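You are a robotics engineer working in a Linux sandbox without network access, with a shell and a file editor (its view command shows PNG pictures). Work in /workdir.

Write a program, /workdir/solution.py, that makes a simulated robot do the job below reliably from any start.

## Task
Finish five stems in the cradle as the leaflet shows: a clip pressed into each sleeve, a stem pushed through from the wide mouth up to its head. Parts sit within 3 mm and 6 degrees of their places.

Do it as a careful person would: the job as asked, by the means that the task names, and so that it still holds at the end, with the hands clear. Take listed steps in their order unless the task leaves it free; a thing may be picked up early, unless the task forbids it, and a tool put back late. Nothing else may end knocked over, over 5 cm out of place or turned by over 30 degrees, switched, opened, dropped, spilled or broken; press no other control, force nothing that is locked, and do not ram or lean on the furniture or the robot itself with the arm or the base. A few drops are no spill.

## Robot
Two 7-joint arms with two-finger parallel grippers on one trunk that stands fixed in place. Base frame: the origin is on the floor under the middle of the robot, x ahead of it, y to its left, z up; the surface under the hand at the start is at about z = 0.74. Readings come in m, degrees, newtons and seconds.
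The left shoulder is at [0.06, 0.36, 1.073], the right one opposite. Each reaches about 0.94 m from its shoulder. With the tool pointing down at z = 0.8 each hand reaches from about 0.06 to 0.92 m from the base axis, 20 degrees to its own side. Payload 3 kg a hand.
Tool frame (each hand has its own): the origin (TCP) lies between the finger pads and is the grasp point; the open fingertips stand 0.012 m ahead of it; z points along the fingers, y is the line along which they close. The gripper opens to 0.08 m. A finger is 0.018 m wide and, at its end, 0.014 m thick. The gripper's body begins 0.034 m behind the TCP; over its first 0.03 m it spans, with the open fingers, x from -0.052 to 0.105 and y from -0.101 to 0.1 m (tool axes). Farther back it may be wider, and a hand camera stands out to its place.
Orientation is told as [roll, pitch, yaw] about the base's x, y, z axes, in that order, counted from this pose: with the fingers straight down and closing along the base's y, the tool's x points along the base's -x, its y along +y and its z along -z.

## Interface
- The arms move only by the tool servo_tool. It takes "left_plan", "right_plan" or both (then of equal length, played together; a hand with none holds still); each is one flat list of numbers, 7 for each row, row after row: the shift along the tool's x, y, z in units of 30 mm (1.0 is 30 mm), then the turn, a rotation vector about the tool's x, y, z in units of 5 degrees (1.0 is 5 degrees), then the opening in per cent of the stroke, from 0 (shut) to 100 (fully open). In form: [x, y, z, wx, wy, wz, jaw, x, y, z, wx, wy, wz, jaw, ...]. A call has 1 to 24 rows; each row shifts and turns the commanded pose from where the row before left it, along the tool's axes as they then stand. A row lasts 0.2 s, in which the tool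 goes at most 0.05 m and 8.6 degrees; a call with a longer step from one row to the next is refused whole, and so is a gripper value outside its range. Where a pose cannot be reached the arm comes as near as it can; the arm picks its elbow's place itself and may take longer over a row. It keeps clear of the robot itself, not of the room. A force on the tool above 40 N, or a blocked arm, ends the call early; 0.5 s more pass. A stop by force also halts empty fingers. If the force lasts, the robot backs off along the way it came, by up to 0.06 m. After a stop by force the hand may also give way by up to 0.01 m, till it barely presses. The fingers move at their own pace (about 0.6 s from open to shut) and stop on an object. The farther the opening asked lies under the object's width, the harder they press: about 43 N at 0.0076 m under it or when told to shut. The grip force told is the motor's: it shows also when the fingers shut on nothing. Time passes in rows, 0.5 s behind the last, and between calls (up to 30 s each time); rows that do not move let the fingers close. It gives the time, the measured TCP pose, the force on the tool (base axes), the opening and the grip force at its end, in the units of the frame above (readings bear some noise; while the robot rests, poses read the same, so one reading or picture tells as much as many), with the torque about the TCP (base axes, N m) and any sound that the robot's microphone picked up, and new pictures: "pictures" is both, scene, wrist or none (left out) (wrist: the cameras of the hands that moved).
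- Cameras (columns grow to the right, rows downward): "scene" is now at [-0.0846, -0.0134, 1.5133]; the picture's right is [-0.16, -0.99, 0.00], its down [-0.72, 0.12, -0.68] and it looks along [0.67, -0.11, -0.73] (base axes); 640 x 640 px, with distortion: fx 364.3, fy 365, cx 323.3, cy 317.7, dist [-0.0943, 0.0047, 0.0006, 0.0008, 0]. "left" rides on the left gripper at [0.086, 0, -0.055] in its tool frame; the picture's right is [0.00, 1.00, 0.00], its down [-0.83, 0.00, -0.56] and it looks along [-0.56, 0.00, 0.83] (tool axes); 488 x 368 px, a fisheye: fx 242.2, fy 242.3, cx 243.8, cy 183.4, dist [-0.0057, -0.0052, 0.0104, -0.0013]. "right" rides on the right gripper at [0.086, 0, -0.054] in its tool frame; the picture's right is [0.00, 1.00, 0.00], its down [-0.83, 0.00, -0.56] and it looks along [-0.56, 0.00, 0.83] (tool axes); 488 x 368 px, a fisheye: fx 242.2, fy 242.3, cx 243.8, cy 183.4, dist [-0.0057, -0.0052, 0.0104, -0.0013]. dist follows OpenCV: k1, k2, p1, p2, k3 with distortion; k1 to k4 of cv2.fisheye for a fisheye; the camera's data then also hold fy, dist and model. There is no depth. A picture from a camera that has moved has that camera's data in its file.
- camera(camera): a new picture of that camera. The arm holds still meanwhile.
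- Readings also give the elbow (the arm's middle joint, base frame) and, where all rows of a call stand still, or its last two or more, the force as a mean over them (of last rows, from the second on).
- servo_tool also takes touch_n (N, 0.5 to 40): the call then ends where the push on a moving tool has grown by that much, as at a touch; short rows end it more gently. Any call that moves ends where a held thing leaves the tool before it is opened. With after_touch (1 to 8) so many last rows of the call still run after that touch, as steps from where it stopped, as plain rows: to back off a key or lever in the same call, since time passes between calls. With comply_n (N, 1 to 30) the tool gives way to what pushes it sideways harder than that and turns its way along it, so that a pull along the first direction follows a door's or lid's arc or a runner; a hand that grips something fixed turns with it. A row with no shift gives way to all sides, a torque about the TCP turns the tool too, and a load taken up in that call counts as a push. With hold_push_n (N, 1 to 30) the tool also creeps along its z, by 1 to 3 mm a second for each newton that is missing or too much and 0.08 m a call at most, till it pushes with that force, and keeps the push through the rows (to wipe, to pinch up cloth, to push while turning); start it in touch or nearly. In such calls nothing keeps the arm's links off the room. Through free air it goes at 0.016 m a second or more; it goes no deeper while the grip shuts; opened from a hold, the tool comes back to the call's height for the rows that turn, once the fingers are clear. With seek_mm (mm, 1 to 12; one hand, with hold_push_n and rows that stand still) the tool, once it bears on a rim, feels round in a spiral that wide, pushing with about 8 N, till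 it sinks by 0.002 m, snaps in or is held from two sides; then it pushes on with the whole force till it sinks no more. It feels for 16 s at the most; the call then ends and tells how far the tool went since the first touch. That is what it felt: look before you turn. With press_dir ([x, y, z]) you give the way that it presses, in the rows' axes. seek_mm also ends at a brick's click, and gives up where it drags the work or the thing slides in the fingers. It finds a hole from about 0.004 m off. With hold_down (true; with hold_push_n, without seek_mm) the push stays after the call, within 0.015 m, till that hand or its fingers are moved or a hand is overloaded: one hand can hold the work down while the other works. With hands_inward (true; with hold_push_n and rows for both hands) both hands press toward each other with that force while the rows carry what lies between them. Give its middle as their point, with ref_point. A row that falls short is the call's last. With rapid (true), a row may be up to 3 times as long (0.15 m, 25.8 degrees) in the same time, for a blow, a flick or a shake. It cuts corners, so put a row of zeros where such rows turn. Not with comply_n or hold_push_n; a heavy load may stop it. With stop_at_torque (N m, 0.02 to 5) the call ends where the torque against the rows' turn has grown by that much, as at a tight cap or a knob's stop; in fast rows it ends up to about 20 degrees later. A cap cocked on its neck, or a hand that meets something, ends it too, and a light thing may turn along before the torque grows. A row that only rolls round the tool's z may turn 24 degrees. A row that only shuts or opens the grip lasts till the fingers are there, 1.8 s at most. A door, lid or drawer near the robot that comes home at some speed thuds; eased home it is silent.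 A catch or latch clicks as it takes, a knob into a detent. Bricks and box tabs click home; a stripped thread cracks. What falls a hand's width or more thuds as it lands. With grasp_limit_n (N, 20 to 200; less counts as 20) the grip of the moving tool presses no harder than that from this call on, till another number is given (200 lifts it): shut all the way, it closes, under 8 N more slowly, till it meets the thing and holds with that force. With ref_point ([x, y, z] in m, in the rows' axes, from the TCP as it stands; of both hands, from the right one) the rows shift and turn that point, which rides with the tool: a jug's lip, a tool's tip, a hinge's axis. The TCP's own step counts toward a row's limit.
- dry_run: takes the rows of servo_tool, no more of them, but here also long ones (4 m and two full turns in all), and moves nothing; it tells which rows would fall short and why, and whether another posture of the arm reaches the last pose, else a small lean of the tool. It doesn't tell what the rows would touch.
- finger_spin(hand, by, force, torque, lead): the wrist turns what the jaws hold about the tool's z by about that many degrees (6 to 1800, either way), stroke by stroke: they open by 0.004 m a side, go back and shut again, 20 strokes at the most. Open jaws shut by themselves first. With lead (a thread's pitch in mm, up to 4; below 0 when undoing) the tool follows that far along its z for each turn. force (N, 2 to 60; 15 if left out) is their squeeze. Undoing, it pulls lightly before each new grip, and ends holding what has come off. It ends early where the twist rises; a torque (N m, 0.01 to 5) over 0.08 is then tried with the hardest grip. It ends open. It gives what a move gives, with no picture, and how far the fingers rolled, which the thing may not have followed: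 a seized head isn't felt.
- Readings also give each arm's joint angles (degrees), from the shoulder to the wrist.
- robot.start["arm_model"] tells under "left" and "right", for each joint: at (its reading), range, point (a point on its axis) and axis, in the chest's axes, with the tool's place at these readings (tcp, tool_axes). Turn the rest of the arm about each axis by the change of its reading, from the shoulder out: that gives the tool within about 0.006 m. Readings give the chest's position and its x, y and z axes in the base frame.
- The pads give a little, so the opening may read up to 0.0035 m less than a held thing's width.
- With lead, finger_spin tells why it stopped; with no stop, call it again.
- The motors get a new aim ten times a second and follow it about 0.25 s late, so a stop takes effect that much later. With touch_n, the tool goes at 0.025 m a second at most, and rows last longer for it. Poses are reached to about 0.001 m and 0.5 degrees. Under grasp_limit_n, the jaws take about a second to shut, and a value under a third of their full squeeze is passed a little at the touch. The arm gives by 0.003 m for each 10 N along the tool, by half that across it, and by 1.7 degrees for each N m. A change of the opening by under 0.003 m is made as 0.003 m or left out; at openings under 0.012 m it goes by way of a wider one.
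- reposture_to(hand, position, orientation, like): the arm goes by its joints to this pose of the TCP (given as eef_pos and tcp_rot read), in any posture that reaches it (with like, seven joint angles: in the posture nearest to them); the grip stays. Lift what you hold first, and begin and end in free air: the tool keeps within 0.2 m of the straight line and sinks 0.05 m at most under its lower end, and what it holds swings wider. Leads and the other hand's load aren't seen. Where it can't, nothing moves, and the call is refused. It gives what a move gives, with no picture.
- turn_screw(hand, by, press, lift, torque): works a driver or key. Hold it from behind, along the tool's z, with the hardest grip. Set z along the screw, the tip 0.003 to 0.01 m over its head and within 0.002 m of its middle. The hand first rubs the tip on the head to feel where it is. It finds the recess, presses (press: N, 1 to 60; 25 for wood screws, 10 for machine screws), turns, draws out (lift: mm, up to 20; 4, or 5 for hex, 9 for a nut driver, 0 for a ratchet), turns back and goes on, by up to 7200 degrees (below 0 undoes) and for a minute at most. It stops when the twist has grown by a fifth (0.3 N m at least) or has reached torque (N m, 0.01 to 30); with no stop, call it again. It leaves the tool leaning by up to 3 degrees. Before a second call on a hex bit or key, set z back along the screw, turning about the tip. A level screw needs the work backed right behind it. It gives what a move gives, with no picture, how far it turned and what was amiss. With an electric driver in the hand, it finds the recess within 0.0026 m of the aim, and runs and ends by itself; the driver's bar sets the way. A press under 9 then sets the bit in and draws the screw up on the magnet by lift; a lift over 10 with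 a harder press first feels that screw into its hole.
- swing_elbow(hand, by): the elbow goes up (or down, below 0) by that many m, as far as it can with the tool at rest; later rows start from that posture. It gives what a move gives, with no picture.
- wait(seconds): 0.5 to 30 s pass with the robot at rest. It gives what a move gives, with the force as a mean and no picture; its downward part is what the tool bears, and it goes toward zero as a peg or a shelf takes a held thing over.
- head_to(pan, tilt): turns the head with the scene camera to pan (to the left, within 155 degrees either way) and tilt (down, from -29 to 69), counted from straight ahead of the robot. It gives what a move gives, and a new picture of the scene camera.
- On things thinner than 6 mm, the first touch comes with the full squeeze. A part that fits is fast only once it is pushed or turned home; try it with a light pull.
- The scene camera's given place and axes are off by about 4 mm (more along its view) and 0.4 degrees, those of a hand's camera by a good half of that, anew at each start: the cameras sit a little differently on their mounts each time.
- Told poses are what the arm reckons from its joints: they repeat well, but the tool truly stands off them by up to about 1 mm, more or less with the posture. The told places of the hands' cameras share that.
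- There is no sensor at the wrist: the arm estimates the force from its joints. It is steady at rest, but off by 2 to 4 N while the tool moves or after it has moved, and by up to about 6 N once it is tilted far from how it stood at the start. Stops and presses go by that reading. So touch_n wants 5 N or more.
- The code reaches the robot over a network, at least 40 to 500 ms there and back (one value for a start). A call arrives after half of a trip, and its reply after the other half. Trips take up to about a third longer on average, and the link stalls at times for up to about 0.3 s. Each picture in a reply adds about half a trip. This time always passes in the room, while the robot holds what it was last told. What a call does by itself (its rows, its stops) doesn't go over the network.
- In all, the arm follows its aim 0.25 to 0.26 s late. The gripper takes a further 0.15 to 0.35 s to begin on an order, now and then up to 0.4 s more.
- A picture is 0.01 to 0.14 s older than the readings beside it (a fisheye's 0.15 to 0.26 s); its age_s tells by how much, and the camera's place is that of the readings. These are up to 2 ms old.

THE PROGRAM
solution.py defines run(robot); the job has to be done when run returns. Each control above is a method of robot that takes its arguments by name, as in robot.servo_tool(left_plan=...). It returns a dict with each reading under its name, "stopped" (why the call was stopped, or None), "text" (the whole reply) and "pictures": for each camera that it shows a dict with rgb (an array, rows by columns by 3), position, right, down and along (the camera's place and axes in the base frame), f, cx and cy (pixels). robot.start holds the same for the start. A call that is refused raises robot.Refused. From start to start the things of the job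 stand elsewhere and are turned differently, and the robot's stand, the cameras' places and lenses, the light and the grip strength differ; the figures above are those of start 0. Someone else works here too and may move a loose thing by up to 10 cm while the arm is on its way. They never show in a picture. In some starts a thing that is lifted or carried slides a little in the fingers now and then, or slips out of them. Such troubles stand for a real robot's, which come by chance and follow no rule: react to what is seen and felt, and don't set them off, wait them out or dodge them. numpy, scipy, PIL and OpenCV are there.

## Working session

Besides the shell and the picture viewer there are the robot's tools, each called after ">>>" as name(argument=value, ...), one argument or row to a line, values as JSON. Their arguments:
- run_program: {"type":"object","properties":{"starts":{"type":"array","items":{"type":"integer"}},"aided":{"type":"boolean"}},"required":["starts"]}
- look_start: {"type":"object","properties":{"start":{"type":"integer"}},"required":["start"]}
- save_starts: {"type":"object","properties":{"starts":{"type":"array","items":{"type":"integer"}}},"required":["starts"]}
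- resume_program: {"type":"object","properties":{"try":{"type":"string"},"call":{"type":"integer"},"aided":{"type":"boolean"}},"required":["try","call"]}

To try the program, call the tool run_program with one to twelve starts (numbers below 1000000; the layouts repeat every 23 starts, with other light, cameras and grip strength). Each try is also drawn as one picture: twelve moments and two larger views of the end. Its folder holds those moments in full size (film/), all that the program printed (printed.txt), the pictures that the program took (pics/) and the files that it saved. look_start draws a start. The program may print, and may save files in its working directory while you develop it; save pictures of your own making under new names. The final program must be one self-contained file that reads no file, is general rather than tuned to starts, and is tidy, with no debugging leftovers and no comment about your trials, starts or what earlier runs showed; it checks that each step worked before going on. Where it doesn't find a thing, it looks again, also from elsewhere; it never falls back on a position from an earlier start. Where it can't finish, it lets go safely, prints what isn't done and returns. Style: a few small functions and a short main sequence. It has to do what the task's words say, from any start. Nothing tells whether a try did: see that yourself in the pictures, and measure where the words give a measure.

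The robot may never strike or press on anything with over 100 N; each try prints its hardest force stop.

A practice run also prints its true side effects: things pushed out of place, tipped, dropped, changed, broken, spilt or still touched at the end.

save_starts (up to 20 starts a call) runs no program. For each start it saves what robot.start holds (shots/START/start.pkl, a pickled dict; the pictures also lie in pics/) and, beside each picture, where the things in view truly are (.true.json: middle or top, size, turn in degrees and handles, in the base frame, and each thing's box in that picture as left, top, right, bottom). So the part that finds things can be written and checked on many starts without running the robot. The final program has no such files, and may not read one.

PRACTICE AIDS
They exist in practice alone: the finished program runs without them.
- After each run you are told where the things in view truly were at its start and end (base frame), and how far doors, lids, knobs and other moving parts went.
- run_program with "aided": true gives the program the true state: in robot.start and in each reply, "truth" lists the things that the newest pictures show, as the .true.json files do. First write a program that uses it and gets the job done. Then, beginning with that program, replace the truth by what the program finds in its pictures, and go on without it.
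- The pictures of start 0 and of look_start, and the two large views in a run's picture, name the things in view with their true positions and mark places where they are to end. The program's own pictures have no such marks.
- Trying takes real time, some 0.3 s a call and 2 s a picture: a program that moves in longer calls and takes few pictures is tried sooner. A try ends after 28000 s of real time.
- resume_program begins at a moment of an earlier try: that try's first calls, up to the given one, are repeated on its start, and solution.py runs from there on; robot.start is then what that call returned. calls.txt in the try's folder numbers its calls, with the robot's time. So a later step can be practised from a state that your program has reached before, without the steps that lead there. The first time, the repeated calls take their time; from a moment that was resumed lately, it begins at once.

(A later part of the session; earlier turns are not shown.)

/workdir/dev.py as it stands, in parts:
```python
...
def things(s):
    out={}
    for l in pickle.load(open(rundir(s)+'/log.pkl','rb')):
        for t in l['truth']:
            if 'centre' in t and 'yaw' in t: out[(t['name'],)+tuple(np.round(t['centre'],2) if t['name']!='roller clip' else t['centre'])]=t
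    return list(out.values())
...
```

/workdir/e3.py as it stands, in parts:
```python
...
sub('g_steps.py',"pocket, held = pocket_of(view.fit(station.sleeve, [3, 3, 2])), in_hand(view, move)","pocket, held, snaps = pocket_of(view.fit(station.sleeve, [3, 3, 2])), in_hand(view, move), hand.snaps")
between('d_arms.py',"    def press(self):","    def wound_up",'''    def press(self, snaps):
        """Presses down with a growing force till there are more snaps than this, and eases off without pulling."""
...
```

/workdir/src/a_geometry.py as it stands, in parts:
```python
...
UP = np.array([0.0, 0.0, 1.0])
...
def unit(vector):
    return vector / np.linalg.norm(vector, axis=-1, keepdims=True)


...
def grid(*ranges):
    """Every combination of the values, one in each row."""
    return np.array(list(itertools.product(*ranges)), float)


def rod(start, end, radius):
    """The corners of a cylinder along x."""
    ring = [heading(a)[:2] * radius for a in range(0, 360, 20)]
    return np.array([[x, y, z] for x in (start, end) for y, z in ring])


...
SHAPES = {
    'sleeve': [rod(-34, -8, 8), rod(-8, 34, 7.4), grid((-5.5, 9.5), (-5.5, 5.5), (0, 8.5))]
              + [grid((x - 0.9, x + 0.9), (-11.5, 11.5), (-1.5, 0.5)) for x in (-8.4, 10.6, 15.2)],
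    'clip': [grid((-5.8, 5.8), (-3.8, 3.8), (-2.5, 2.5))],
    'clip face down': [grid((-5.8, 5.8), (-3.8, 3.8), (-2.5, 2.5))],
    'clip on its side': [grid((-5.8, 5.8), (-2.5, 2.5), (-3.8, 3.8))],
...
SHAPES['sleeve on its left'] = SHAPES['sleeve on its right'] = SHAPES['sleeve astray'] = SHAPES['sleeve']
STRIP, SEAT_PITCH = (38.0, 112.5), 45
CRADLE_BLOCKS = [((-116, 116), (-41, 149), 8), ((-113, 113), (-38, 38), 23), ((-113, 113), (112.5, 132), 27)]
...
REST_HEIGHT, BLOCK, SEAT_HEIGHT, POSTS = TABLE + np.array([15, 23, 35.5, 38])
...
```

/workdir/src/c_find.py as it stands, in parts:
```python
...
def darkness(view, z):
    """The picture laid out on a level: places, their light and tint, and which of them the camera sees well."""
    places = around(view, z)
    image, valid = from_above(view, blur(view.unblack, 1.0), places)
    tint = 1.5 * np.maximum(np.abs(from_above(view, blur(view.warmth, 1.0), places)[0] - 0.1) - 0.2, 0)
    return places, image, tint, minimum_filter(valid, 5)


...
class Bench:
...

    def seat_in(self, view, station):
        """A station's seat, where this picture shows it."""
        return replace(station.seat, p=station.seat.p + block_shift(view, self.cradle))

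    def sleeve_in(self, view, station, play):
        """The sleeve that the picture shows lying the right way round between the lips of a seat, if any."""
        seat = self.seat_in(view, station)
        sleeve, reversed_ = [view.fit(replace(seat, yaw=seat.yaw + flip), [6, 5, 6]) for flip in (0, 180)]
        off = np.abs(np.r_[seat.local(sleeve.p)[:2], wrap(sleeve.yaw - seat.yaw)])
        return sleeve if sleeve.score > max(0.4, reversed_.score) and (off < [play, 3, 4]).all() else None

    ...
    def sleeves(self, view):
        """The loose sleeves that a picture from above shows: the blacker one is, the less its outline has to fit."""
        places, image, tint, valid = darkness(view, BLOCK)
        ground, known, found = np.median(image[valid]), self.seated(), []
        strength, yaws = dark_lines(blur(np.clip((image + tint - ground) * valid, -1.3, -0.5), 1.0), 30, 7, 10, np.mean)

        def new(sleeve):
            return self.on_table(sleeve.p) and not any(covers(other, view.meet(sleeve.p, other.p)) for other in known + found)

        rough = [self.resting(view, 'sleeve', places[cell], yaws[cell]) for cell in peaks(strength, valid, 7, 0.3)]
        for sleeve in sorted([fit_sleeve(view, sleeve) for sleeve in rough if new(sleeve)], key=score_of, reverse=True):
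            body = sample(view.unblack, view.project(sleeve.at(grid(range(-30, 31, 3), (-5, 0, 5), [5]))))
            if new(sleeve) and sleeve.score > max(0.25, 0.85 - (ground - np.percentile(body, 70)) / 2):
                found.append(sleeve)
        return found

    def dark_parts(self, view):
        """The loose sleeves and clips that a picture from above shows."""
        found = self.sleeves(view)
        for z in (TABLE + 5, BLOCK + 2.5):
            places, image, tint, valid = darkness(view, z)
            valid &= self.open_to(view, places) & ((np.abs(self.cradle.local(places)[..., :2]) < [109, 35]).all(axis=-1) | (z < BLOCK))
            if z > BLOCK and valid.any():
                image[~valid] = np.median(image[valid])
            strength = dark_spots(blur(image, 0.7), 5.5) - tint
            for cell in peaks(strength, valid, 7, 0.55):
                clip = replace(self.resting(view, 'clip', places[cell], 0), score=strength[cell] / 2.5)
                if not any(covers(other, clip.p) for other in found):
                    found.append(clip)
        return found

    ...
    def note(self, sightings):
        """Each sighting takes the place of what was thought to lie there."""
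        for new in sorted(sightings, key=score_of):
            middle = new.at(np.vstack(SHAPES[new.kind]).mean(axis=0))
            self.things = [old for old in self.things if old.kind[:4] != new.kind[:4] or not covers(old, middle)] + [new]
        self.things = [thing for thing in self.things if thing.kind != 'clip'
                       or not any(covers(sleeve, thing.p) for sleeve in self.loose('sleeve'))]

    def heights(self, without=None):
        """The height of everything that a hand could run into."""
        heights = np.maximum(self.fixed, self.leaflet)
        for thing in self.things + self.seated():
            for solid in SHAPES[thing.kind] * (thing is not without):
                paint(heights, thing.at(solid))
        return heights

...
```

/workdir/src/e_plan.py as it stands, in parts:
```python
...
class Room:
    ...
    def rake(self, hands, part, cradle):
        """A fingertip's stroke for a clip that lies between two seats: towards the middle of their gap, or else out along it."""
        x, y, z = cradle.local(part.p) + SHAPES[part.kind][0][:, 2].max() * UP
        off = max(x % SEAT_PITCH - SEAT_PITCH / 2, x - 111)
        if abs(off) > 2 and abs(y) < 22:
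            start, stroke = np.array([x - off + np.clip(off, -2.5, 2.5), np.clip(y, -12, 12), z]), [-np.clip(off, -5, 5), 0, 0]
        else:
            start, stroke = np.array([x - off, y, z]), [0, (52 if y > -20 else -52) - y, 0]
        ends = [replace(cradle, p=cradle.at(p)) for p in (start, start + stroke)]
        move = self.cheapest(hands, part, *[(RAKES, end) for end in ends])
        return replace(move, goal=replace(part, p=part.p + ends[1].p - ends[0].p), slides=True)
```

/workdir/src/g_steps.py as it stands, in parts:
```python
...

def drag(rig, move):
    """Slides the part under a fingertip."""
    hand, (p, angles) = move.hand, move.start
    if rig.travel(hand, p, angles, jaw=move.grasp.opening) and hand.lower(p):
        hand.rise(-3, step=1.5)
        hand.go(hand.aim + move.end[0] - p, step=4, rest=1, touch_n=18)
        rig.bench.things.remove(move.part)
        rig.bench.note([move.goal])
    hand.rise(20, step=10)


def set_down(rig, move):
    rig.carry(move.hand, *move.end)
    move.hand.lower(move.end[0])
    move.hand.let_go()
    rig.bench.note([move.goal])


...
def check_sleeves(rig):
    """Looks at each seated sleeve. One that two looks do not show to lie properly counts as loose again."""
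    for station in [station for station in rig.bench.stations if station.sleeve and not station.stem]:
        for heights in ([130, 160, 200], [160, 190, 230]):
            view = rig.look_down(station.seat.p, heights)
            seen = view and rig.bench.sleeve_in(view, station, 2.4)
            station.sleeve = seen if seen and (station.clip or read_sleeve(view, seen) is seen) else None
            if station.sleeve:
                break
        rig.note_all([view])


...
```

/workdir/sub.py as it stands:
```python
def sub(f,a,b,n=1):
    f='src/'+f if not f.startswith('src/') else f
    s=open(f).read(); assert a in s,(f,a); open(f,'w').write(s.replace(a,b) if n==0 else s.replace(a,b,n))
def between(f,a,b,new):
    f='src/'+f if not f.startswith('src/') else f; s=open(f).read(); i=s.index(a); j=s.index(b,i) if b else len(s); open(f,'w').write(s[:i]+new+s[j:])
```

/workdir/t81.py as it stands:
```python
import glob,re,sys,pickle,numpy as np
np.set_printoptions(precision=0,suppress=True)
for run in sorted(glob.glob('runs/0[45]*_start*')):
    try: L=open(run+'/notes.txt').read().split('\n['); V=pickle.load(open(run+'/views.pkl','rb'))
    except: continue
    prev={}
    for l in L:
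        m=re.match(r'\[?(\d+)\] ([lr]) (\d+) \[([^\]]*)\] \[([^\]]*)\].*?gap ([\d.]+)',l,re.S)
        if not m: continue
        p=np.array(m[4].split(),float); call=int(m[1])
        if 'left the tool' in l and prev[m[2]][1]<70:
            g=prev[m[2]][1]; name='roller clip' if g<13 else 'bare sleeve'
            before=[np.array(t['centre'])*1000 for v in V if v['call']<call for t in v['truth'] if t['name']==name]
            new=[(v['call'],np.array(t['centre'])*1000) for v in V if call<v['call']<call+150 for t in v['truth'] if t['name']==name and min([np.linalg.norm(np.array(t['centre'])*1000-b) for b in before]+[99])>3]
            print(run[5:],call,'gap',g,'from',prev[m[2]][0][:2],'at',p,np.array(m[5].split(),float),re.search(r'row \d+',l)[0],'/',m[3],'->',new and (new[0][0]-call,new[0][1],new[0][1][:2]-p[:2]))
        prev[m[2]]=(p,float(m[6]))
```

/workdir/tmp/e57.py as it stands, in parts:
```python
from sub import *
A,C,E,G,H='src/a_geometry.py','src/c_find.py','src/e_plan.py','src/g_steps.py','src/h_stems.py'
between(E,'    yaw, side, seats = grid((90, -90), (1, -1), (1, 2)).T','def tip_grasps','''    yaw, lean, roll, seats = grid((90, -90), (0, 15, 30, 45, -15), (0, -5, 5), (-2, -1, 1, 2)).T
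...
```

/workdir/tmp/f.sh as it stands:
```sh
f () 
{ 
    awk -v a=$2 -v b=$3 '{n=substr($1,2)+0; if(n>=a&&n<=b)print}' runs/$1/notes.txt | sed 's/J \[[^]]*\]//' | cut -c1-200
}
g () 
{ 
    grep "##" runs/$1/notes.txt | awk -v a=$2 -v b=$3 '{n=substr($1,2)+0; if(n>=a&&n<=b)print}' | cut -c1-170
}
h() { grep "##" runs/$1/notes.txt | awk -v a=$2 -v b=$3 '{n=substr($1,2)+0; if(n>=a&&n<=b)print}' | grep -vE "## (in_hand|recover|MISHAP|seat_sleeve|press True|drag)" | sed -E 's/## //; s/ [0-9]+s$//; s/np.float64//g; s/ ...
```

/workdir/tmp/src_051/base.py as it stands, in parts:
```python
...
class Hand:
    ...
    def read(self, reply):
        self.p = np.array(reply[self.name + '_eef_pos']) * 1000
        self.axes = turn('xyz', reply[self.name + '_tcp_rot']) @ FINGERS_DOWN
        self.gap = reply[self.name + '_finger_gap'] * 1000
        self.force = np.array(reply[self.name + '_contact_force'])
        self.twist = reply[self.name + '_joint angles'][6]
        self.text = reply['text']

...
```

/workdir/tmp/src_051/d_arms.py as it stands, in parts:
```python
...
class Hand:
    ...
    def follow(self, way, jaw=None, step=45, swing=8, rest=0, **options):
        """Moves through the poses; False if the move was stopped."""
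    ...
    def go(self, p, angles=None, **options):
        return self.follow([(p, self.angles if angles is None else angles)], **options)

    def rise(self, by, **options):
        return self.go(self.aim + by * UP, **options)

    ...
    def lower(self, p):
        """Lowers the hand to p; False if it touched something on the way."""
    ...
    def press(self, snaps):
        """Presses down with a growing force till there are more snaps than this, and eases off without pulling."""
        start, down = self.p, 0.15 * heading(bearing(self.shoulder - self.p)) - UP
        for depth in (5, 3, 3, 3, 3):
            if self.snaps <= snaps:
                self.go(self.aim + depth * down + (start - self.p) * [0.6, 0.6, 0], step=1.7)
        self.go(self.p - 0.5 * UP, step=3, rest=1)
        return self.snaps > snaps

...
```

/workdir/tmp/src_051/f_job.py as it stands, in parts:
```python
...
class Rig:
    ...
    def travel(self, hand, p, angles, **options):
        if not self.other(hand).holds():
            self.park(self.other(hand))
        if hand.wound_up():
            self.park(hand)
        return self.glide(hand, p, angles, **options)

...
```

```bash
cd /workdir; python t81.py 2>&1 | cut -c1-200 | tail -50; . tmp/f.sh; h 052_start5 500 2000 | tail -60
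```

```text
042_start10 412 gap 4.0 from [858. 120.] at [800. 123. 816.] [  -0.   20. -163.] row 5 / 16 -> (3, array([888., 203., 742.]), array([88., 80.]))
044_start15 365 gap 6.5 from [736.  -5.] at [636. -13. 816.] [  0.  20. -40.] row 14 / 20 -> (3, array([676., -42., 746.]), array([ 40., -29.]))
044_start7 284 gap 0.0 from [640.  39.] at [640.  39. 782.] [-0. 10. -0.] row 1 / 19 -> (5, array([735.,  87., 752.]), array([94., 48.]))
048_start1 145 gap 18.5 from [830. 322.] at [653. 186. 816.] [  0.  15. -92.] row 14 / 15 -> (8, array([692., 228., 748.]), array([39., 42.]))
048_start15 238 gap 10.1 from [672. -24.] at [769.  50. 816.] [   0.   20. -104.] row 24 / 24 -> (3, array([867., -32., 742.]), array([ 98., -82.]))
048_start15 390 gap 10.1 from [590. -14.] at [634.  33. 816.] [  0.  20. -46.] row 8 / 15 -> (3, array([624.,  19., 742.]), array([-10., -14.]))
049_start12 166 gap 67.8 from [698. 281.] at [705. 196. 818.] [ 0. 25. 13.] row 11 / 24 -> (9, array([700., 214., 748.]), array([-5., 18.]))
049_start12 208 gap 67.8 from [569. 157.] at [676.   2. 818.] [  0.  25. 162.] row 8 / 11 -> (4, array([639.,  64., 751.]), array([-38.,  62.]))
049_start18 42 gap 21.6 from [866. 413.] at [866. 413. 782.] [  0. -15. -34.] row 3 / 3 -> (4, array([892., 410., 749.]), array([26., -3.]))
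049_start18 1573 gap 10.3 from [730.  36.] at [695. 104. 817.] [   0.   20. -180.] row 5 / 9 -> (6, array([704.,  52., 767.]), array([  9., -52.]))
049_start8 328 gap 20.9 from [634. -78.] at [634. -78. 753.] [   0.   -0. -165.] row 1 / 1 -> []
051_start18 407 gap 10.3 from [785. 218.] at [801. 118. 816.] [  -0.   20. -136.] row 10 / 16 -> (4, array([781., 119., 750.]), array([-20.,   1.]))
051_start18 517 gap 10.3 from [635. 241.] at [634. 241. 768.] [-0. 47. 58.] row 2 / 2 -> (10, array([639., 246., 742.]), array([4., 5.]))
051_start18 639 gap 10.3 from [621. 233.] at [588. 234. 816.] [ 0. 20.  0.] row 4 / 4 -> (4, array([605., 235., 742.]), array([17.,  1.]))
052_start0 247 gap 27.6 from [796.  42.] at [798.  42. 796.] [  0. -15. -87.] row 1 / 1 -> (5, array([804.,  20., 765.]), array([  6., -22.]))
052_start14 81 gap 67.7 from [653. 203.] at [673. 108. 816.] [   0.   25. -122.] row 14 / 24 -> (7, array([698., 185., 748.]), array([25., 76.]))
052_start14 137 gap 67.7 from [570. 267.] at [713. 289. 816.] [  0.  25. -81.] row 24 / 24 -> (7, array([709., 287., 748.]), array([-4., -2.]))
052_start14 279 gap 67.8 from [651. 320.] at [652. 320. 816.] [  -0.   41. -152.] row 3 / 9 -> (4, array([667., 315., 749.]), array([14., -5.]))
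052_start14 454 gap 67.8 from [697. 183.] at [697. 182. 797.] [   0.   35. -131.] row 1 / 2 -> (8, array([746., 228., 748.]), array([49., 46.]))
052_start14 698 gap 6.5 from [607. 186.] at [627. 194. 816.] [   0.   20. -120.] row 10 / 19 -> (4, array([599., 393.,   4.]), array([-28., 199.]))
052_start14 944 gap 10.6 from [628. 226.] at [645. 174. 815.] [  0.  20. -40.] row 8 / 24 -> (7, array([658., 181., 742.]), array([13.,  7.]))
052_start19 191 gap 67.7 from [599. 230.] at [691. 148. 817.] [ -0.  25. 175.] row 13 / 14 -> (7, array([649., 221., 748.]), array([-42.,  73.]))
052_start19 315 gap 67.7 from [652. 220.] at [624. 227. 818.] [  0.  25. -72.] row 8 / 11 -> (4, array([657., 180., 756.]), array([ 34., -47.]))
052_start19 574 gap 10.4 from [779. 255.] at [779. 255. 782.] [ -0.  20. -45.] row 3 / 3 -> (5, array([790., 242., 742.]), array([ 11., -13.]))
[502] clip on its side [569.8 232.8 743.8] 91 s0.77 err [0.8 -0.2 -0.2] 180 t90 left
[502] plan 0.0 left (([90., -22., 0.]), 19) -> clip on its side [569.8 232.8 743.8] 91
[509] take True gap 10.4
[518] clip [569.6 233.2 742.5] -89 s0.70 err [0.6 0.2 0.5] 0 t0 left
[518] plan 0.3 left (([90., 30., 0.]), 19) -> GOAL [860.3 35.4 785.5] 90
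[525] take True gap 10.4
[530] CHAOS drop clip [840.9 45.1 821.2]
[548] check_sleeves [[-0.5, -0.1], [0.2, -0.4], [-0.5, -1.4], [-0.9, -0.5], [-0.4, -0.9]]
[552] clip [881.2 213.9 742.5] 42 s0.64 err [0.2 -0.1 0.5] 1 t0 left
[552] plan 1.4 left (([165., 20., 0.]), 17) -> clip [570. 234. 742.5] 30
[558] take True gap 6.5
[568] clip [569.8 233.2 742.5] 30 s0.69 err [0.8 0.2 0.5] 0 t0 left
[568] plan 0.1 left (([-90., 20., 0.]), 19) -> GOAL [681. 35.6 785.5] 90
[574] take True gap 10.4
[578] CHAOS drop clip [706.2 23.4 819.4]
[597] check_sleeves [[-0.2, -0.1], [0.2, -0.1], [-0.1, -0.9], [-0.8, -0.3], [-0.0, -0.6]]
[601] clip [644.1 205.2 742.5] -33 s0.68 err [0.1 0.2 0.5] -0 t0 left
[601] plan 1.2 left (([90., 45., 0.]), 19) -> GOAL [860.2 35.6 785.5] 90
[609] take True gap 10.4
[625] press_clip snap [860.1 33.9 775.5]
[629] clip [842.3 45.4 765.5] 90 s0.42 err [1.3 0.4 -0.5] -1 t0 left
[629] plan 1.0 left (([-90., -15., 0.]), 76) -> clip [837.6 45.4 765.5] 90
[639] clip [838.3 44. 765.5] 107 s0.37 err [2.3 -1. -0.5] 16 t0 left
[639] plan 1.6 left (([-90., -15., 0.]), 76) -> clip [838.3 85.9 765.5] 107
[657] clip face down [838.3 96.7 750.5] -90 s0.66 err [0.3 0.7 0.5] 1 t180 left
[657] plan 4.7 left (([7.5, -15. , 0. ]), 46) -> clip face down [590. 234. 742.5] 270
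[662] take True gap 6.5
[677] clip face down [574.6 233.8 742.5] -90 s0.69 err [0.6 0.8 0.5] 0 t180 left
[677] plan 0.0 left (([-90., -22., -0.]), 19) -> clip on its side [574.6 233.8 742.5] -270
[686] take True gap 10.4
[697] clip on its side [573.5 233.4 743.8] 91 s0.77 err [0.5 0.4 -0.2] -180 t90 left
[697] plan 0.0 left (([90., -22., 0.]), 19) -> clip on its side [573.5 233.4 743.8] 91
[703] take True gap 10.4
[717] clip [573. 232.4 742.5] -91 s0.67 err [1. -0.6 0.5] -0 t0 left
[717] plan 0.1 left (([90., 20., 0.]), 19) -> GOAL [815.3 36. 785.5] 90
[726] take True gap 10.4
[740] press_clip snap [815.1 33.9 775.5]
[744] clip [708.8 23.3 765.5] 91 s0.50 err [0.8 0.3 -0.5] 1 t0 left
[744] plan 0.0 left (([-90., 0., 0.]), 76) -> clip [703.8 23.3 765.5] 91
[756] clip [658.8 263. 742.5] 169 s0.67 err [0.8 -0. 0.5] -0 t0 left
[756] plan 0.1 left (([90., 20., 0.]), 19) -> GOAL [771. 35.8 785.5] 90
[762] take True gap 10.4
[774] press_clip snap [770.1 34. 775.5]
[778] clip [629.6 288.6 742.5] 110 s0.68 err [0.6 -0.4 0.5] -0 t0 left
[778] plan 0.1 left (([90., 20., 0.]), 19) -> GOAL [725.4 35.1 785.5] 90
[789] take True gap 10.4
[802] press_clip snap [725.1 34. 775.5]
[835] GONE clip [886.7 12.2 742.5] 0.24
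[841] GONE clip [886.7 32.4 742.5] 0.24
[952] END bare sleeve [860 34 776] y90 t0 | [815 33 776] y90 t0 | [770 33 776] y90 t0 | [725 33 776] y90 t0 | [680 33 776] y9
[952] END clip [860 36 784] y90 t0 | [815 35 784] y90 t0 | [770 35 784] y90 t0 | [725 35 784] y90 t0 | [704 23 766] y90 t0
[952] END bare stem [666 -157 755] y2 t0 | [666 -193 755] y0 t0 | [665 -229 755] y-1 t0 | [665 -265 755] y-2 t0 | [665 -300 7
[952] real 1533
```

```bash
cd /workdir; . tmp/f.sh; f 052_start5 742 757; f 052_start5 802 850 | grep -v "^\[[0-9]*\] [lr] " ; cat runs/052_start5/printed.txt | tail
```

```text
[742] l 1 [633.3  21.  775.9] [  -0.1   10.2 -179.8] F [-1.1  1.  -0.4] gap 79.9  {'touch_n': 8}  
[743] l 2 [633.3  21.1 776.2] [  -0.1   10.2 -179.8] F [-1.2  1.2 -0.4] gap 79.9    
[744] ## inspect clip [708.8  23.3 765.5] 91 s0.50 err [ 0.8  0.3 -0.5] 1 t0 left 6s
[744] ## plan 0.0 left (array([-90.,   0.,   0.]), 76) -> clip [703.8  23.3 765.5] 91 0s
[745] l 15 [660.3  22.2 813.8] [  0.3   0.1 -90.1] F [-1.   0.6 -0.8] gap 76.0    
[746] l 2 [660.1  23.3 814.1] [  0.3   0.1 -90.2] F [-1.2  0.2 -0.8] gap 76.0    
[747] l 1 [659.7  22.6 788.8] [  0.3   0.2 -90.2] F [-0.2  0.5  0.4] gap 76.0  {'touch_n': 6}  
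[748] l 2 [659.9  22.8 789.1] [  0.3   0.1 -90.2] F [-0.3  0.5  0.3] gap 76.0    
[749] l 1 [660.   23.9 780.4] [  0.3   0.2 -90.2] F [-1.4  0.5  1.6] gap 76.0  {'touch_n': 6}  
[750] l 2 [661.3  23.3 779.5] [  0.7   0.  -90.1] F [-2.3  0.8  6.4] gap 75.6    
[751] l 3 [656.8  23.4 779.7] [  0.8   0.  -90.2] F [0.9 0.  5.7] gap 76.3  {'touch_n': 18}  
[752] l 2 [655.6  23.4 796.2] [  0.2   0.1 -90.1] F [-0.1  1.5 -0.4] gap 76.0    
[752] ## drag  10s
[753] l 13 [586.9 244.1 814.9] [   0.2   10.3 -165. ] F [-0.9  0.6 -0.1] gap 79.9    
[754] l 2 [587.2 244.8 753.7] [   0.    10.3 -165. ] F [-0.3  2.   2.1] gap 79.9  {'touch_n': 8}  
[755] l 2 [587.1 244.8 753.7] [   0.    10.3 -165. ] F [0.4 2.8 2.1] gap 79.9    
[756] ## inspect clip [658.8 263.  742.5] 169 s0.67 err [ 0.8 -0.   0.5] -0 t0 left 8s
[756] ## plan 0.1 left (array([90., 20.,  0.]), 19) -> GOAL [771.   35.8 785.5] 90 0s
[757] l 13 [659.4 264.1 816.5] [   0.    20.1 -101.1] F [-0.5  0.8  0.3] gap 18.7    
[802] ## press_clip snap [725.1  34.  775.5] 32s
[835] ## inspect GONE clip [886.7  12.2 742.5] 0.24 9s
[841] ## inspect GONE clip [886.7  32.4 742.5] 0.24 8s
Not finished: no clip could be taken. Not in place: 1 clip(s).
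[952] ## real 1533
```

```bash
cd /workdir; ls runs/052_start5 | head -30; python - <<'E'
import pickle,zlib,base64,glob,re,numpy as np
np.set_printoptions(precision=1,suppress=True)
for f in sorted(glob.glob('runs/052_start5/cp_*.txt'),key=lambda f:int(re.findall(r'cp_(\d+)',f)[0])):
    st=pickle.loads(zlib.decompress(base64.b64decode(open(f).read())))
    print(f[-11:],[(t[0][:5],t[1].round().astype(int).tolist(),round(t[2]),round(t[3],2)) for t in st['things'] if t[0]!='stem' and (st['calls']>590)])
E
```

```text
calls.txt
cp_145.txt
cp_250.txt
cp_270.txt
cp_323.txt
cp_33.txt
cp_345.txt
cp_413.txt
cp_445.txt
cp_548.txt
cp_55.txt
cp_597.txt
cp_625.txt
cp_740.txt
cp_77.txt
cp_774.txt
cp_802.txt
cp_947.txt
film
film.png
notes.txt
pics
printed.txt
solution.py
views.pkl
5/cp_33.txt []
5/cp_55.txt []
5/cp_77.txt []
/cp_145.txt []
/cp_250.txt []
/cp_270.txt []
/cp_323.txt []
/cp_345.txt []
/cp_413.txt []
/cp_445.txt []
/cp_548.txt []
/cp_597.txt [('clip', [630, 286, 742], 0, 0.39), ('clip', [660, 264, 742], 0, 0.46), ('sleev', [692, 33, 771], -89, 0.28), ('clip', [843, 45, 766], 0, 0.49), ('clip', [709, 21, 766], 0, 0.48), ('clip', [645, 206, 742], 0, 0.49)]
/cp_625.txt [('clip', [630, 286, 742], 0, 0.39), ('clip', [660, 264, 742], 0, 0.46), ('sleev', [692, 33, 771], -89, 0.28), ('clip', [843, 45, 766], 0, 0.49), ('clip', [709, 21, 766], 0, 0.48)]
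/cp_740.txt [('clip', [630, 286, 742], 0, 0.39), ('clip', [660, 264, 742], 0, 0.46), ('sleev', [692, 33, 771], -89, 0.28), ('clip', [709, 21, 766], 0, 0.48)]
/cp_774.txt [('clip', [630, 286, 742], 0, 0.39), ('sleev', [692, 33, 771], -89, 0.28)]
/cp_802.txt [('sleev', [692, 33, 771], -89, 0.28)]
/cp_947.txt [('sleev', [692, 33, 771], -89, 0.28)]
```

```bash
cd /workdir; cp -r src tmp/src_052; cat > tmp/e1.py <<'E'
from sub import *
between('g_steps.py','def drag(rig, move):','def set_down',
'''def touch_down(hand, places):
    """Lowers the hand to the first of these places that it gets down to."""
    for p in places:
        if hand.lower(p):
            return True
        hand.rise(3)
    return False


def drag(rig, move):
    """Slides the part under a fingertip; where the finger catches, it is tried a little to each side."""
    hand, (p, angles), stroke = move.hand, move.start, move.end[0] - move.start[0]
    dodges = np.outer((0, -1.3, 1.3, -2.4, 2.4), unit(np.cross(UP, stroke)))
    if rig.travel(hand, p, angles, jaw=move.grasp.opening) and touch_down(hand, p + dodges):
        hand.rise(-3, step=1.5)
        start = hand.aim
        for dodge in dodges:
            done = max((hand.p - p) @ unit(stroke) - 2, 0) * unit(stroke)
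            if hand.follow([(start + dodge + way, hand.angles) for way in (done, stroke)], step=4, rest=1, touch_n=18):
                break
        else:
            move.goal = replace(move.part, p=move.part.p + (hand.p - p) * [1, 1, 0])
        rig.bench.things.remove(move.part)
        rig.bench.note([move.goal])
    hand.rise(20, step=10)


''')
sub('e_plan.py','np.clip(y, -12, 12), z]','np.clip(y, -11, 11), z]')
sub('d_arms.py','''        start, down = self.p, 0.15''','''        start, aim, down = self.p, self.aim, 0.15''')
sub('d_arms.py','''        self.go(self.p - 0.5 * UP, step=3, rest=1)
        return self.snaps''','''        self.go(self.p + (aim - start) * [1, 1, 0] - 0.5 * UP, step=3, rest=1)
        return self.snaps''')
sub('g_steps.py','rig.bench.sleeve_in(view, station, 2.4)','rig.bench.sleeve_in(view, station, 2.1)')
sub('c_find.py','''        places, image, tint, valid = darkness(view, BLOCK)
        ground, known''','''        places, image, tint, valid = darkness(view, BLOCK)
        ground, known''')
sub('c_find.py','''        found = self.sleeves(view)
''','''        found = [] if self.all_seated() else self.sleeves(view)
''')
sub('c_find.py','''    def seat_in(self''','''    def all_seated(self):
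        return all(station.sleeve for station in self.stations)

    def seat_in(self''')
sub('c_find.py','''        for new in sorted(sightings, key=score_of):
            middle''','''        if self.all_seated():
            self.things = [thing for thing in self.things if 'sleeve' not in thing.kind]
        for new in sorted(sightings, key=score_of):
            middle''')
sub('c_find.py','''            for solid in SHAPES[thing.kind] * (thing is not without):
''','''            for solid in (SHAPES[thing.kind] + [TIP_SWING] * (thing.kind == 'stem')) * (thing is not without):
''')
sub('a_geometry.py','''STRIP, SEAT_PITCH''','''TIP_SWING = np.vstack([rod(203, 204, 3.25), grid([226], (-8, 8), (-3, 3))])
STRIP, SEAT_PITCH''')
E
PYTHONPATH=. python tmp/e1.py; grep -n "def press" -A10 src/d_arms.py; . tmp/f.sh; grep -n "## press" runs/052_start20/notes.txt | head; grep "END" runs/052_start20/notes.txt | cut -c1-200
```

```text
91:    def press(self, snaps):
92-        """Presses down with a growing force till there are more snaps than this, and eases off without pulling."""
93-        start, aim, down = self.p, self.aim, 0.15 * heading(bearing(self.shoulder - self.p)) - UP
94-        for depth in (5, 3, 3, 3, 3):
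95-            if self.snaps <= snaps:
96-                self.go(self.aim + depth * down + (start - self.p) * [0.6, 0.6, 0], step=1.7)
97-        self.go(self.p + (aim - start) * [1, 1, 0] - 0.5 * UP, step=3, rest=1)
98-        return self.snaps > snaps
99-
100-    def wound_up(self):
101-        return abs(self.swivel) > 55 and not self.holds()
472:[444] ## press True [860.9  86.3 800.2]
475:[446] ## press_clip snap [860.1  84.6 775.5] 36s
953:[912] ## press True [815.   86.9 801.3]
956:[914] ## press_clip snap [815.1  84.7 775.5] 301s
1021:[973] ## press True [771.8  86.8 800.8]
1024:[975] ## press_clip snap [770.1  84.7 775.5] 122s
1151:[1091] ## press True [723.8  85.6 800.4]
1154:[1093] ## press_clip snap [725.1  84.7 775.5] 178s
1248:[1186] ## press True [678.   85.7 800.9]
1251:[1188] ## press_clip snap [680.1  84.7 775.5] 123s
[1208] ## END bare sleeve [860  83 776] y89 t0 | [815  83 776] y90 t0 | [770  83 776] y90 t0 | [725  83 776] y90 t0 | [680  80 777] y90 t2
[1208] ## END roller clip [860  85 784] y91 t0 | [815  85 784] y91 t0 | [770  85 784] y90 t0 | [725  85 784] y90 t0 | [680  83 785] y90 t2
[1208] ## END bare stem [775 -64 755] y-9 t0 | [768 -99 755] y-11 t0 | [ 760 -134  755] y-12 t0 | [ 753 -169  755] y-13 t0 | [ 746 -204  755] y-15 t0
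```

```bash
cd /workdir; . tmp/f.sh; f 052_start20 1172 1208 | cut -c1-170; f 052_start20 1080 1093 | cut -c1-150
```

```text
[1172] l 2 [565.4 321.4 756.6] [-0.2 20.  34.5] F [-2.1 -1.1  0.5] gap 18.8    
[1173] l 2 [565.4 321.5 757.8] [-0.1 20.  34.5] F [-1.5 -1.3  0.1] gap 18.8    
[1174] l 2 [565.8 321.  757. ] [-0.1 20.  34.5] F [-1.5 -0.9  0.1] gap 18.8    
[1175] l 1 [565.8 321.1 757.1] [-0.2 20.  34.5] F [-1.8 -1.   0.3] gap 10.4  {'grasp_limit_n': 30}  
[1176] l 3 [565.3 321.4 781.8] [-0.3 19.9 34.6] F [-1.7 -1.9 -1.2] gap 10.4    
[1176] ## take True gap 10.4 11s
[1177] l 10 [680.4  85.1 819. ] [-0.5 19.9 -0.1] F [-2.5 -1.  -0.9] gap 10.4    
[1178] l 2 [680.6  85.  819.1] [-0.5 19.8 -0.1] F [-3.1 -1.  -0.7] gap 10.4    
[1179] ## in_hand clip [682.9  85.  804.5] 90 s0.80 err [ 0.9  1.  -0.5] -0 t0 shift [-0.   0.1 -0. ] 0s
[1180] l 2 [677.1  84.7 806.4] [-0.5 19.8 -0.1] F [-1.7 -0.7  0. ] gap 10.4    
[1181] l 2 [678.3  85.8 803.5] [-0.5 19.8 -0.1] F [-1.3 -0.2  0.2] gap 10.4    
[1182] l 2 [678.   85.7 800.9] [-0.5 19.9 -0.1] F [-1.4 -0.7 -0.1] gap 10.4    
[1183] l 3 [678.4  85.7 799.9] [-0.5 19.7 -0.1] F [-1.9  0.6  7.2] gap 10.4    
[1184] l 2 [678.5  85.6 799.7] [-0.5 19.6 -0.1] F [-1.5  1.1 10.8] gap 10.4    
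[1185] l 2 [678.8  85.9 798.9] [-0.5 19.7 -0.1] F [-4.3  2.5 17.3] gap 10.4    ['heard: snap']
[1186] l 5 [677.7  83.3 801.8] [-0.5 19.7 -0.1] F [-1.2  0.6 -1.4] gap 10.4    
[1186] ## press True [678.   85.7 800.9]
[1187] l 1 [677.9  83.7 801.7] [-0.5 19.7 -0.1] F [-1.1  0.6 -1.3] gap 22.4    
[1188] l 2 [678.   84.2 821.5] [-0.6 19.7 -0.1] F [-1.2 -0.3 -1.5] gap 22.4    
[1188] ## press_clip snap [680.1  84.7 775.5] 123s
[1189] l 23 [807.   54.5 819.8] [  -0.6   20.  -150.6] F [-3.2 -1.9  0.6] gap 80.0    
[1190] l 2 [806.9  54.4 820. ] [  -0.6   20.  -150.5] F [-3.1 -1.7  0.6] gap 80.0    
[1192] l 5 [762.1  54.6 820.5] [  -0.5   20.  -150.5] F [-1.9  0.1  0.8] gap 80.0    
[1193] l 2 [762.2  54.7 820.2] [  -0.6   20.  -150.5] F [-1.9  0.   1. ] gap 80.0    
[1195] l 5 [716.8  55.1 820.4] [  -0.5   20.  -150.5] F [-1.5 -0.2  1.4] gap 80.0    
[1196] l 2 [716.7  54.8 820.5] [  -0.6   20.  -150.5] F [-1.4 -0.2  1.8] gap 80.0    
[1198] l 5 [672.2  54.9 820.9] [  -0.3   20.1 -150.4] F [-2.7  0.6  1.3] gap 80.0    
[1199] l 2 [672.2  54.9 821. ] [  -0.3   20.1 -150.4] F [-2.7  0.3  1.1] gap 80.0    
[1201] l 5 [626.4  55.3 820.9] [  -0.3   20.1 -150.4] F [-3.4 -0.7  1.4] gap 80.0    
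[1202] l 2 [626.5  55.3 820.8] [  -0.3   20.1 -150.4] F [-3.3 -0.6  1.6] gap 80.0    
[1203] ## check_sleeves [[0.5, -0.6], [0.7, -1.0], [0.2, 0.1], [0.1, -1.1], [-2.4, -0.3]] 23s
[1204] l 18 [ 481.5  540.4 1023. ] [  -0.3    0.  -147. ] F [-2.8 -0.4  1.1] gap 80.0    
[1205] l 18 [716.9  83.9 874.8] [   0.    20.2 -149.8] F [-3.  -0.5  1.6] gap 80.0    
[1206] l 2 [716.8  84.2 874.9] [   0.    20.2 -149.8] F [-3.1 -0.7  1.5] gap 80.0    
[1208] l 18 [ 479.7  539.6 1019.6] [   0.     0.2 -146.9] F [-3.1 -0.3 -0.5] gap 80.0    
[1208] ## END bare sleeve [860  83 776] y89 t0 | [815  83 776] y90 t0 | [770  83 776] y90 t0 | [725  83 776] y90 t0 | [680  80 777] y90 t2
[1208] ## END roller clip [860  85 784] y91 t0 | [815  85 784] y91 t0 | [770  85 784] y90 t0 | [725  85 784] y90 t0 | [680  83 785] y90 t2
[1208] ## END bare stem [775 -64 755] y-9 t0 | [768 -99 755] y-11 t0 | [ 760 -134  755] y-12 t0 | [ 753 -169  755] y-13 t0 | [ 746 -204  755] y-15 t0
[1208] ## real 1930
[1080] l 8 [726.3  85.9 816.1] [ 0.  19.9 -0.2] F [-2.   0.6  0. ] gap 10.4    
[1081] l 2 [726.2  85.7 816.1] [-0.1 19.9 -0.2] F [-2.2  0.3 -0.2] gap 10.4    
[1082] ## in_hand clip [728.5  85.7 801.3] 90 s0.67 err [ 0.5  1.7 -0.7] -0 t0 shift [-0.   0.1 -0. ] 0s
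[1083] l 2 [723.1  86.  804.1] [-0.1 19.9 -0.2] F [-2.2  0.1 -0.6] gap 10.4    
[1084] l 2 [722.7  85.8 802.7] [-0.1 19.9 -0.2] F [-2.1  0.4 -1. ] gap 10.4    
[1085] l 2 [723.6  85.2 803.6] [-0.1 19.9 -0.1] F [-3.1  0.2 -1.1] gap 10.4    
[1086] l 2 [723.6  85.4 803.6] [-0.1 19.9 -0.2] F [-2.9  0.2 -1.1] gap 10.4    
[1087] l 2 [723.8  85.6 800.4] [ 0.  19.9 -0.1] F [-3.3 -0.3 -0.2] gap 10.4    
[1088] l 3 [724.   85.8 799.9] [-0.2 19.6 -0.2] F [-4.4 -0.7  8.4] gap 10.4    
[1089] l 2 [724.   85.7 799.6] [-0.1 19.6 -0.2] F [-6.1  1.3 11.7] gap 10.4    
[1090] l 2 [723.6  86.1 798.9] [-0.1 19.7 -0.2] F [-8.8  2.4 16.5] gap 10.4    ['heard: snap']
[1091] l 5 [723.6  86.1 799.1] [-0.1 19.9 -0.2] F [-3.6 -0.7 -0.1] gap 10.4    
[1091] ## press True [723.8  85.6 800.4]
[1092] l 1 [723.6  86.2 799.1] [-0.1 19.9 -0.2] F [-2.8 -0.8 -0.6] gap 23.4    
[1093] l 2 [723.7  86.1 819.3] [ 0.  19.8 -0.2] F [-2.4  0.5 -0.3] gap 23.4    
[1093] ## press_clip snap [725.1  84.7 775.5] 178s
```

```bash
cd /workdir; cat > tmp/e2.py <<'E'
from sub import *
sub('d_arms.py','self.go(self.p + (aim - start) * [1, 1, 0] - 0.5 * UP, step=3, rest=1)','self.go(aim + self.p - start - 0.5 * UP, step=3, rest=1)')
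E
PYTHONPATH=. python tmp/e2.py; python - <<'E'
open('/workdir/tmp/x_r0.py','w').write("CP='"+open('/workdir/runs/052_start0/cp_633.txt').read()+"'\n"+'''
_missing2 = missing
def missing(bench):
    return {k: v for k, v in _missing2(bench).items() if k != 'stem'}
''')
E
./build.sh src/z_dev.py tmp/x_r0.py; . tmp/f.sh; h 052_start0 560 640 | tail -12
```

```text
1906 solution.py
[580] clip [644.3 -54.4 742.5] 172 s0.51 err [0.3 0.6 0.5] 1 t0 left
[580] plan 1.8 left (([-172.5, 10. , 0. ]), 16) -> clip [610. 134. 742.5] 30
[587] take True gap 6.2
[599] clip [610.4 134. 742.5] 31 s0.72 err [0.4 -0. 0.5] 1 t0 left
[599] plan 0.1 right (([90., 20., 0.]), 19) -> GOAL [815.8 -64.7 785.5] 90
[604] clip [610.6 133.6 742.5] 30 s0.64 err [0.6 -0.4 0.5] 0 t0 right
[604] plan 0.1 right (([90., 20., 0.]), 19) -> GOAL [815.8 -64.7 785.5] 90
[611] take True gap 10.5
[615] CHAOS drop clip [838.6 -74.8 817.1]
[633] check_sleeves [[0.3, 0.4], [-0.9, -0.1], [-0.3, -0.4], [-0.6, -0.6], [-0.7, -0.3]]
[637] clip [749.3 -63.6 765.5] 90 s0.44 err [0.3 -0.6 -0.5] 0 t0 right
[637] plan 0.0 left (([-90., 0., 0.]), 76) -> clip [749.2 -14. 765.5] 90
```

>>> resume_program(
  try="052_start0",
  call=633,
  aided=true,
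)

```text
start 0: the program ran to its end; ended at 2341 s after 480 calls; force stops 0; side effects: none; picture: runs/054_start0/film.png
truly, at the start (base frame, m): bare sleeve middle [0.587, 0.191, 0.748], turned 5.0 degrees; bare stem middle [0.7, -0.21, 0.755], turned 6.0 degrees; bare sleeve middle [0.587, 0.114, 0.748], turned 165.0 degrees; bare stem middle [0.702, -0.245, 0.755], turned 4.0 degrees; bare sleeve middle [0.849, 0.142, 0.748], turned -135.0 degrees; bare stem middle [0.704, -0.281, 0.755], turned 3.0 degrees; bare sleeve middle [0.725, 0.118, 0.748], turned -28.0 degrees; bare stem middle [0.706, -0.317, 0.755], turned 2.0 degrees; bare sleeve middle [0.795, 0.307, 0.748], turned 124.0 degrees; bare stem middle [0.708, -0.353, 0.755], turned 0.0 degrees; roller clip middle [0.708, 0.245, 0.742], turned -179.0 degrees; tied white cord middle [0.538, -0.235, 0.741]; tied white cord middle [0.539, -0.266, 0.741]; tied white cord middle [0.54, -0.301, 0.74]; tied white cord middle [0.541, -0.336, 0.74]; tied white cord middle [0.543, -0.368, 0.739]
truly, at the end (base frame, m): bare sleeve middle [0.77, -0.066, 0.776], turned 90.0 degrees; bare stem middle [0.7, -0.21, 0.755], turned 6.0 degrees; bare sleeve middle [0.725, -0.067, 0.776], turned 90.0 degrees; bare stem middle [0.702, -0.245, 0.755], turned 4.0 degrees; bare sleeve middle [0.861, -0.066, 0.776], turned 90.0 degrees; bare stem middle [0.704, -0.281, 0.755], turned 3.0 degrees; bare sleeve middle [0.68, -0.067, 0.776], turned 90.0 degrees; bare stem middle [0.706, -0.317, 0.755], turned 2.0 degrees; bare sleeve middle [0.815, -0.067, 0.776], turned 90.0 degrees; bare stem middle [0.708, -0.353, 0.755], turned 0.0 degrees; roller clip middle [0.725, -0.065, 0.784],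 turned 90.0 degrees; roller clip middle [0.77, -0.064, 0.784], turned 91.0 degrees; roller clip middle [0.836, -0.026, 0.754], turned -149.0 degrees; roller clip middle [0.815, -0.065, 0.784], turned 90.0 degrees; flat brown box right back ear middle [0.604, 0.6, 0.741], turned to 0.0 degrees (shut 90.0, open 0.0); flat brown box right lid wing middle [0.615, 0.501, 0.741], turned to 0.0 degrees (shut 90.0, open 0.0)
truly, parts that move: white tip turns from 0 (shut) to 90 (open) degrees: 4 at the start, 4 to 4 on the way, 4 at the end; white tip turns from 0 (shut) to 90 (open) degrees: -7 at the start, -7 to -7 on the way, -7 at the end; white tip turns from 0 (shut) to 90 (open) degrees: 4 at the start, 4 to 8 on the way, 4 at the end; flat brown box right back ear turns from 90 (shut) to 0 (open) degrees: 0 at the start, 0 to 0 on the way, 0 at the end; flat brown box right lid wing turns from 90 (shut) to 0 (open) degrees: 0 at the start, 0 to 0 on the way, 0 at the end; flat brown box lid flap turns from 90 (shut) to 0 (open) degrees: 0 at the start, 0 to 0 on the way, 0 at the end; flat brown box lid turns from 90 (shut) to 0 (open) degrees: 0 at the start, 0 to 0 on the way, 0 at the end; flat brown box left lid wing turns from 90 (shut) to 0 (open) degrees: 0 at the start, 0 to 0 on the way, 0 at the end
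Not finished: no clip could be taken. Not in place: 1 clip(s).
[1113] ## real 930
```

```bash
cd /workdir; . tmp/f.sh; h 054_start0 0 2000 | cut -c1-140
```

```text
[637] clip [749.1 -63.6 765.5] 90 s0.40 err [0.1 -0.6 -0.5] 0 t0 right
[637] plan 0.0 left (([-90., 0., 0.]), 76) -> clip [749.1 -14. 765.5] 90
[642] clip [749.1 -63. 765.5] 91 s0.64 err [0.1 0. -0.5] 1 t0 left
[642] plan 0.0 left (([-90., 0., 0.]), 76) -> clip [749.1 -14. 765.5] 91
[659] clip [749.1 -52.4 765.5] 86 s0.61 err [0.1 0.6 -0.5] -1 t0 left
[659] plan 0.4 right (([90., 0., 0.]), 31) -> clip [749.1 -14. 765.5] 86
[664] clip [749.3 -53. 765.5] 86 s0.47 err [0.3 -0. -0.5] -1 t0 right
[664] plan 0.1 right (([90., 0., 0.]), 76) -> clip [749.2 -14. 765.5] 86
[679] clip on its side [753.7 -20.1 751.8] 10 s0.61 err [0.7 -0.1 -0.2] -179 t90 right
[679] plan 3.1 right (([82.5, 0. , 0. ]), 19) -> clip on its side [610. 134. 743.8] 90
[684] take True gap 10.9
[694] clip on its side [610.2 134.9 743.8] 94 s0.70 err [0.2 -0.1 -0.2] 179 t90 right
[694] plan 0.0 left (([90., -22., 0.]), 19) -> clip on its side [610.2 134.9 743.8] 94
[699] clip on its side [610. 135.2 743.8] 95 s0.83 err [-0. 0.2 -0.2] -180 t90 left
[699] plan 0.0 left (([90., -22., 0.]), 19) -> clip on its side [610. 135.2 743.8] 95
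[704] take True gap 10.5
[718] clip face down [606. 135.5 742.5] -84 s0.75 err [1. 0.5 0.5] -0 t180 left
[718] plan 0.0 left (([-90., -22., -0.]), 19) -> clip on its side [606. 135.5 742.5] -264
[723] take True gap 10.5
[733] clip on its side [603.8 135.5 743.8] 95 s0.84 err [-0.2 0.5 -0.2] 179 t90 left
[733] plan 0.0 left (([90., -22., 0.]), 19) -> clip on its side [603.8 135.5 743.8] 95
[738] take True gap 10.5
[747] clip [602.2 135.5 742.5] -83 s0.75 err [0.2 0.5 0.5] -0 t0 left
[747] plan 0.4 left (([90., 35., 0.]), 19) -> GOAL [815.8 -64.9 785.5] 90
[754] take True gap 10.2
[768] press_clip snap [815.7 -65.9 775.5]
[772] clip [836.4 -74. 765.5] 91 s0.51 err [0.4 -0. -0.5] 1 t0 left
[772] plan 1.7 right (([90., -15., 0.]), 76) -> clip [836.3 -13.9 765.5] 91
[777] clip [836.2 -74.3 765.5] 89 s0.42 err [0.2 -0.3 -0.5] -1 t0 right
[777] plan 0.0 right (([90., 0., 0.]), 76) -> clip [838.2 -74.3 765.5] 89
[791] clip [838. -74.5 765.5] 90 s0.42 err [1. 0.5 -0.5] 0 t0 right
[791] plan 2.3 right (([90., -15., 0.]), 76) -> clip [837.9 -13.9 765.5] 90
[813] GONE clip [837.9 -13.9 765.5] 0.42
[817] clip [743.2 -120.6 742.5] -71 s0.61 err [0.2 0.4 0.5] 0 t0 right
[817] plan 2.3 right (([172.5, 0. , 0. ]), 16) -> clip [610. 134. 742.5] 30
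[822] take True gap 6.2
[831] clip [606.2 132.4 742.5] 22 s0.73 err [0.2 0.4 0.5] -0 t0 right
[831] plan 0.1 right (([90., 20., 0.]), 19) -> GOAL [771.1 -64.4 785.5] 90
[837] take True gap 10.5
[849] press_clip snap [770.7 -66. 775.5]
[857] clip [755.8 -80.3 765.5] 4 s0.33 err [0.8 1.7 -0.5] 79 t180 right
[857] plan 0.0 left (([-90., 0., 0.]), 76) -> clip [750.8 -80.3 765.5] 4
[866] clip face down [755.8 -81. 765.5] -73 s0.72 err [0.8 1. -0.5] 2 t180 left
[866] plan 0.0 left (([-90., 0., 0.]), 76) -> clip face down [750.8 -81. 765.5] -73
[877] clip face down [750.1 -81.2 765.5] -74 s0.73 err [0.1 0.8 -0.5] 1 t180 left
[877] plan 0.2 right (([90., 0., 0.]), 31) -> clip face down [750. -14. 765.5] -74
[882] clip face down [750. -82.4 765.5] -74 s0.39 err [-0. -0.4 -0.5] 1 t180 right
[882] plan 0.3 right (([90., 0., 0.]), 31) -> clip face down [749.9 -14. 765.5] -74
[910] clip [757.8 -12. 750.5] 54 s0.56 err [0.8 -0. 0.5] -1 t0 right
[910] plan 3.1 right (([15., 0., 0.]), 21) -> clip [610. 134. 742.5] 30
[917] take False gap 0.0
[924] GONE clip [694.4 -82.8 765.5] 0.28
[928] clip [683.1 2.2 750.5] 139 s0.59 err [0.1 0.2 0.5] -0 t0 right
[928] plan 1.3 left (([90., 20., 0.]), 19) -> GOAL [726.2 -64.7 785.5] 90
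[933] clip [683. 2.7 750.5] 139 s0.70 err [0. 0.7 0.5] 0 t0 left
[933] plan 1.3 left (([90., 20., 0.]), 19) -> GOAL [726.2 -64.7 785.5] 90
[939] take True gap 10.5
[950] press_clip snap [725.7 -66. 775.5]
[957] GONE clip [757.8 -12. 750.5] 0.56
[1016] GONE clip [693.9 -82.1 765.5] 0.23
[1050] GONE clip [739.7 -83.2 765.5] 0.23
[1057] GONE clip [693. -83.4 765.5] 0.23
[1113] END bare sleeve [861 -66 776] y90 t0 | [815 -67 776] y90 t0 | [770 -66 776] y90 t0 | [725 -67 776] y90 t0 | [680 -67 7
[1113] END clip [861 -64 784] y90 t0 | [836 -26 754] y-149 t90 | [815 -65 784] y90 t0 | [770 -64 784] y91 t0 | [725 -65 784] 
[1113] END bare stem [708 -353 755] y0 t0 | [706 -317 755] y2 t0 | [704 -281 755] y3 t0 | [702 -245 755] y4 t0 | [700 -210 75
[1113] real 930
```

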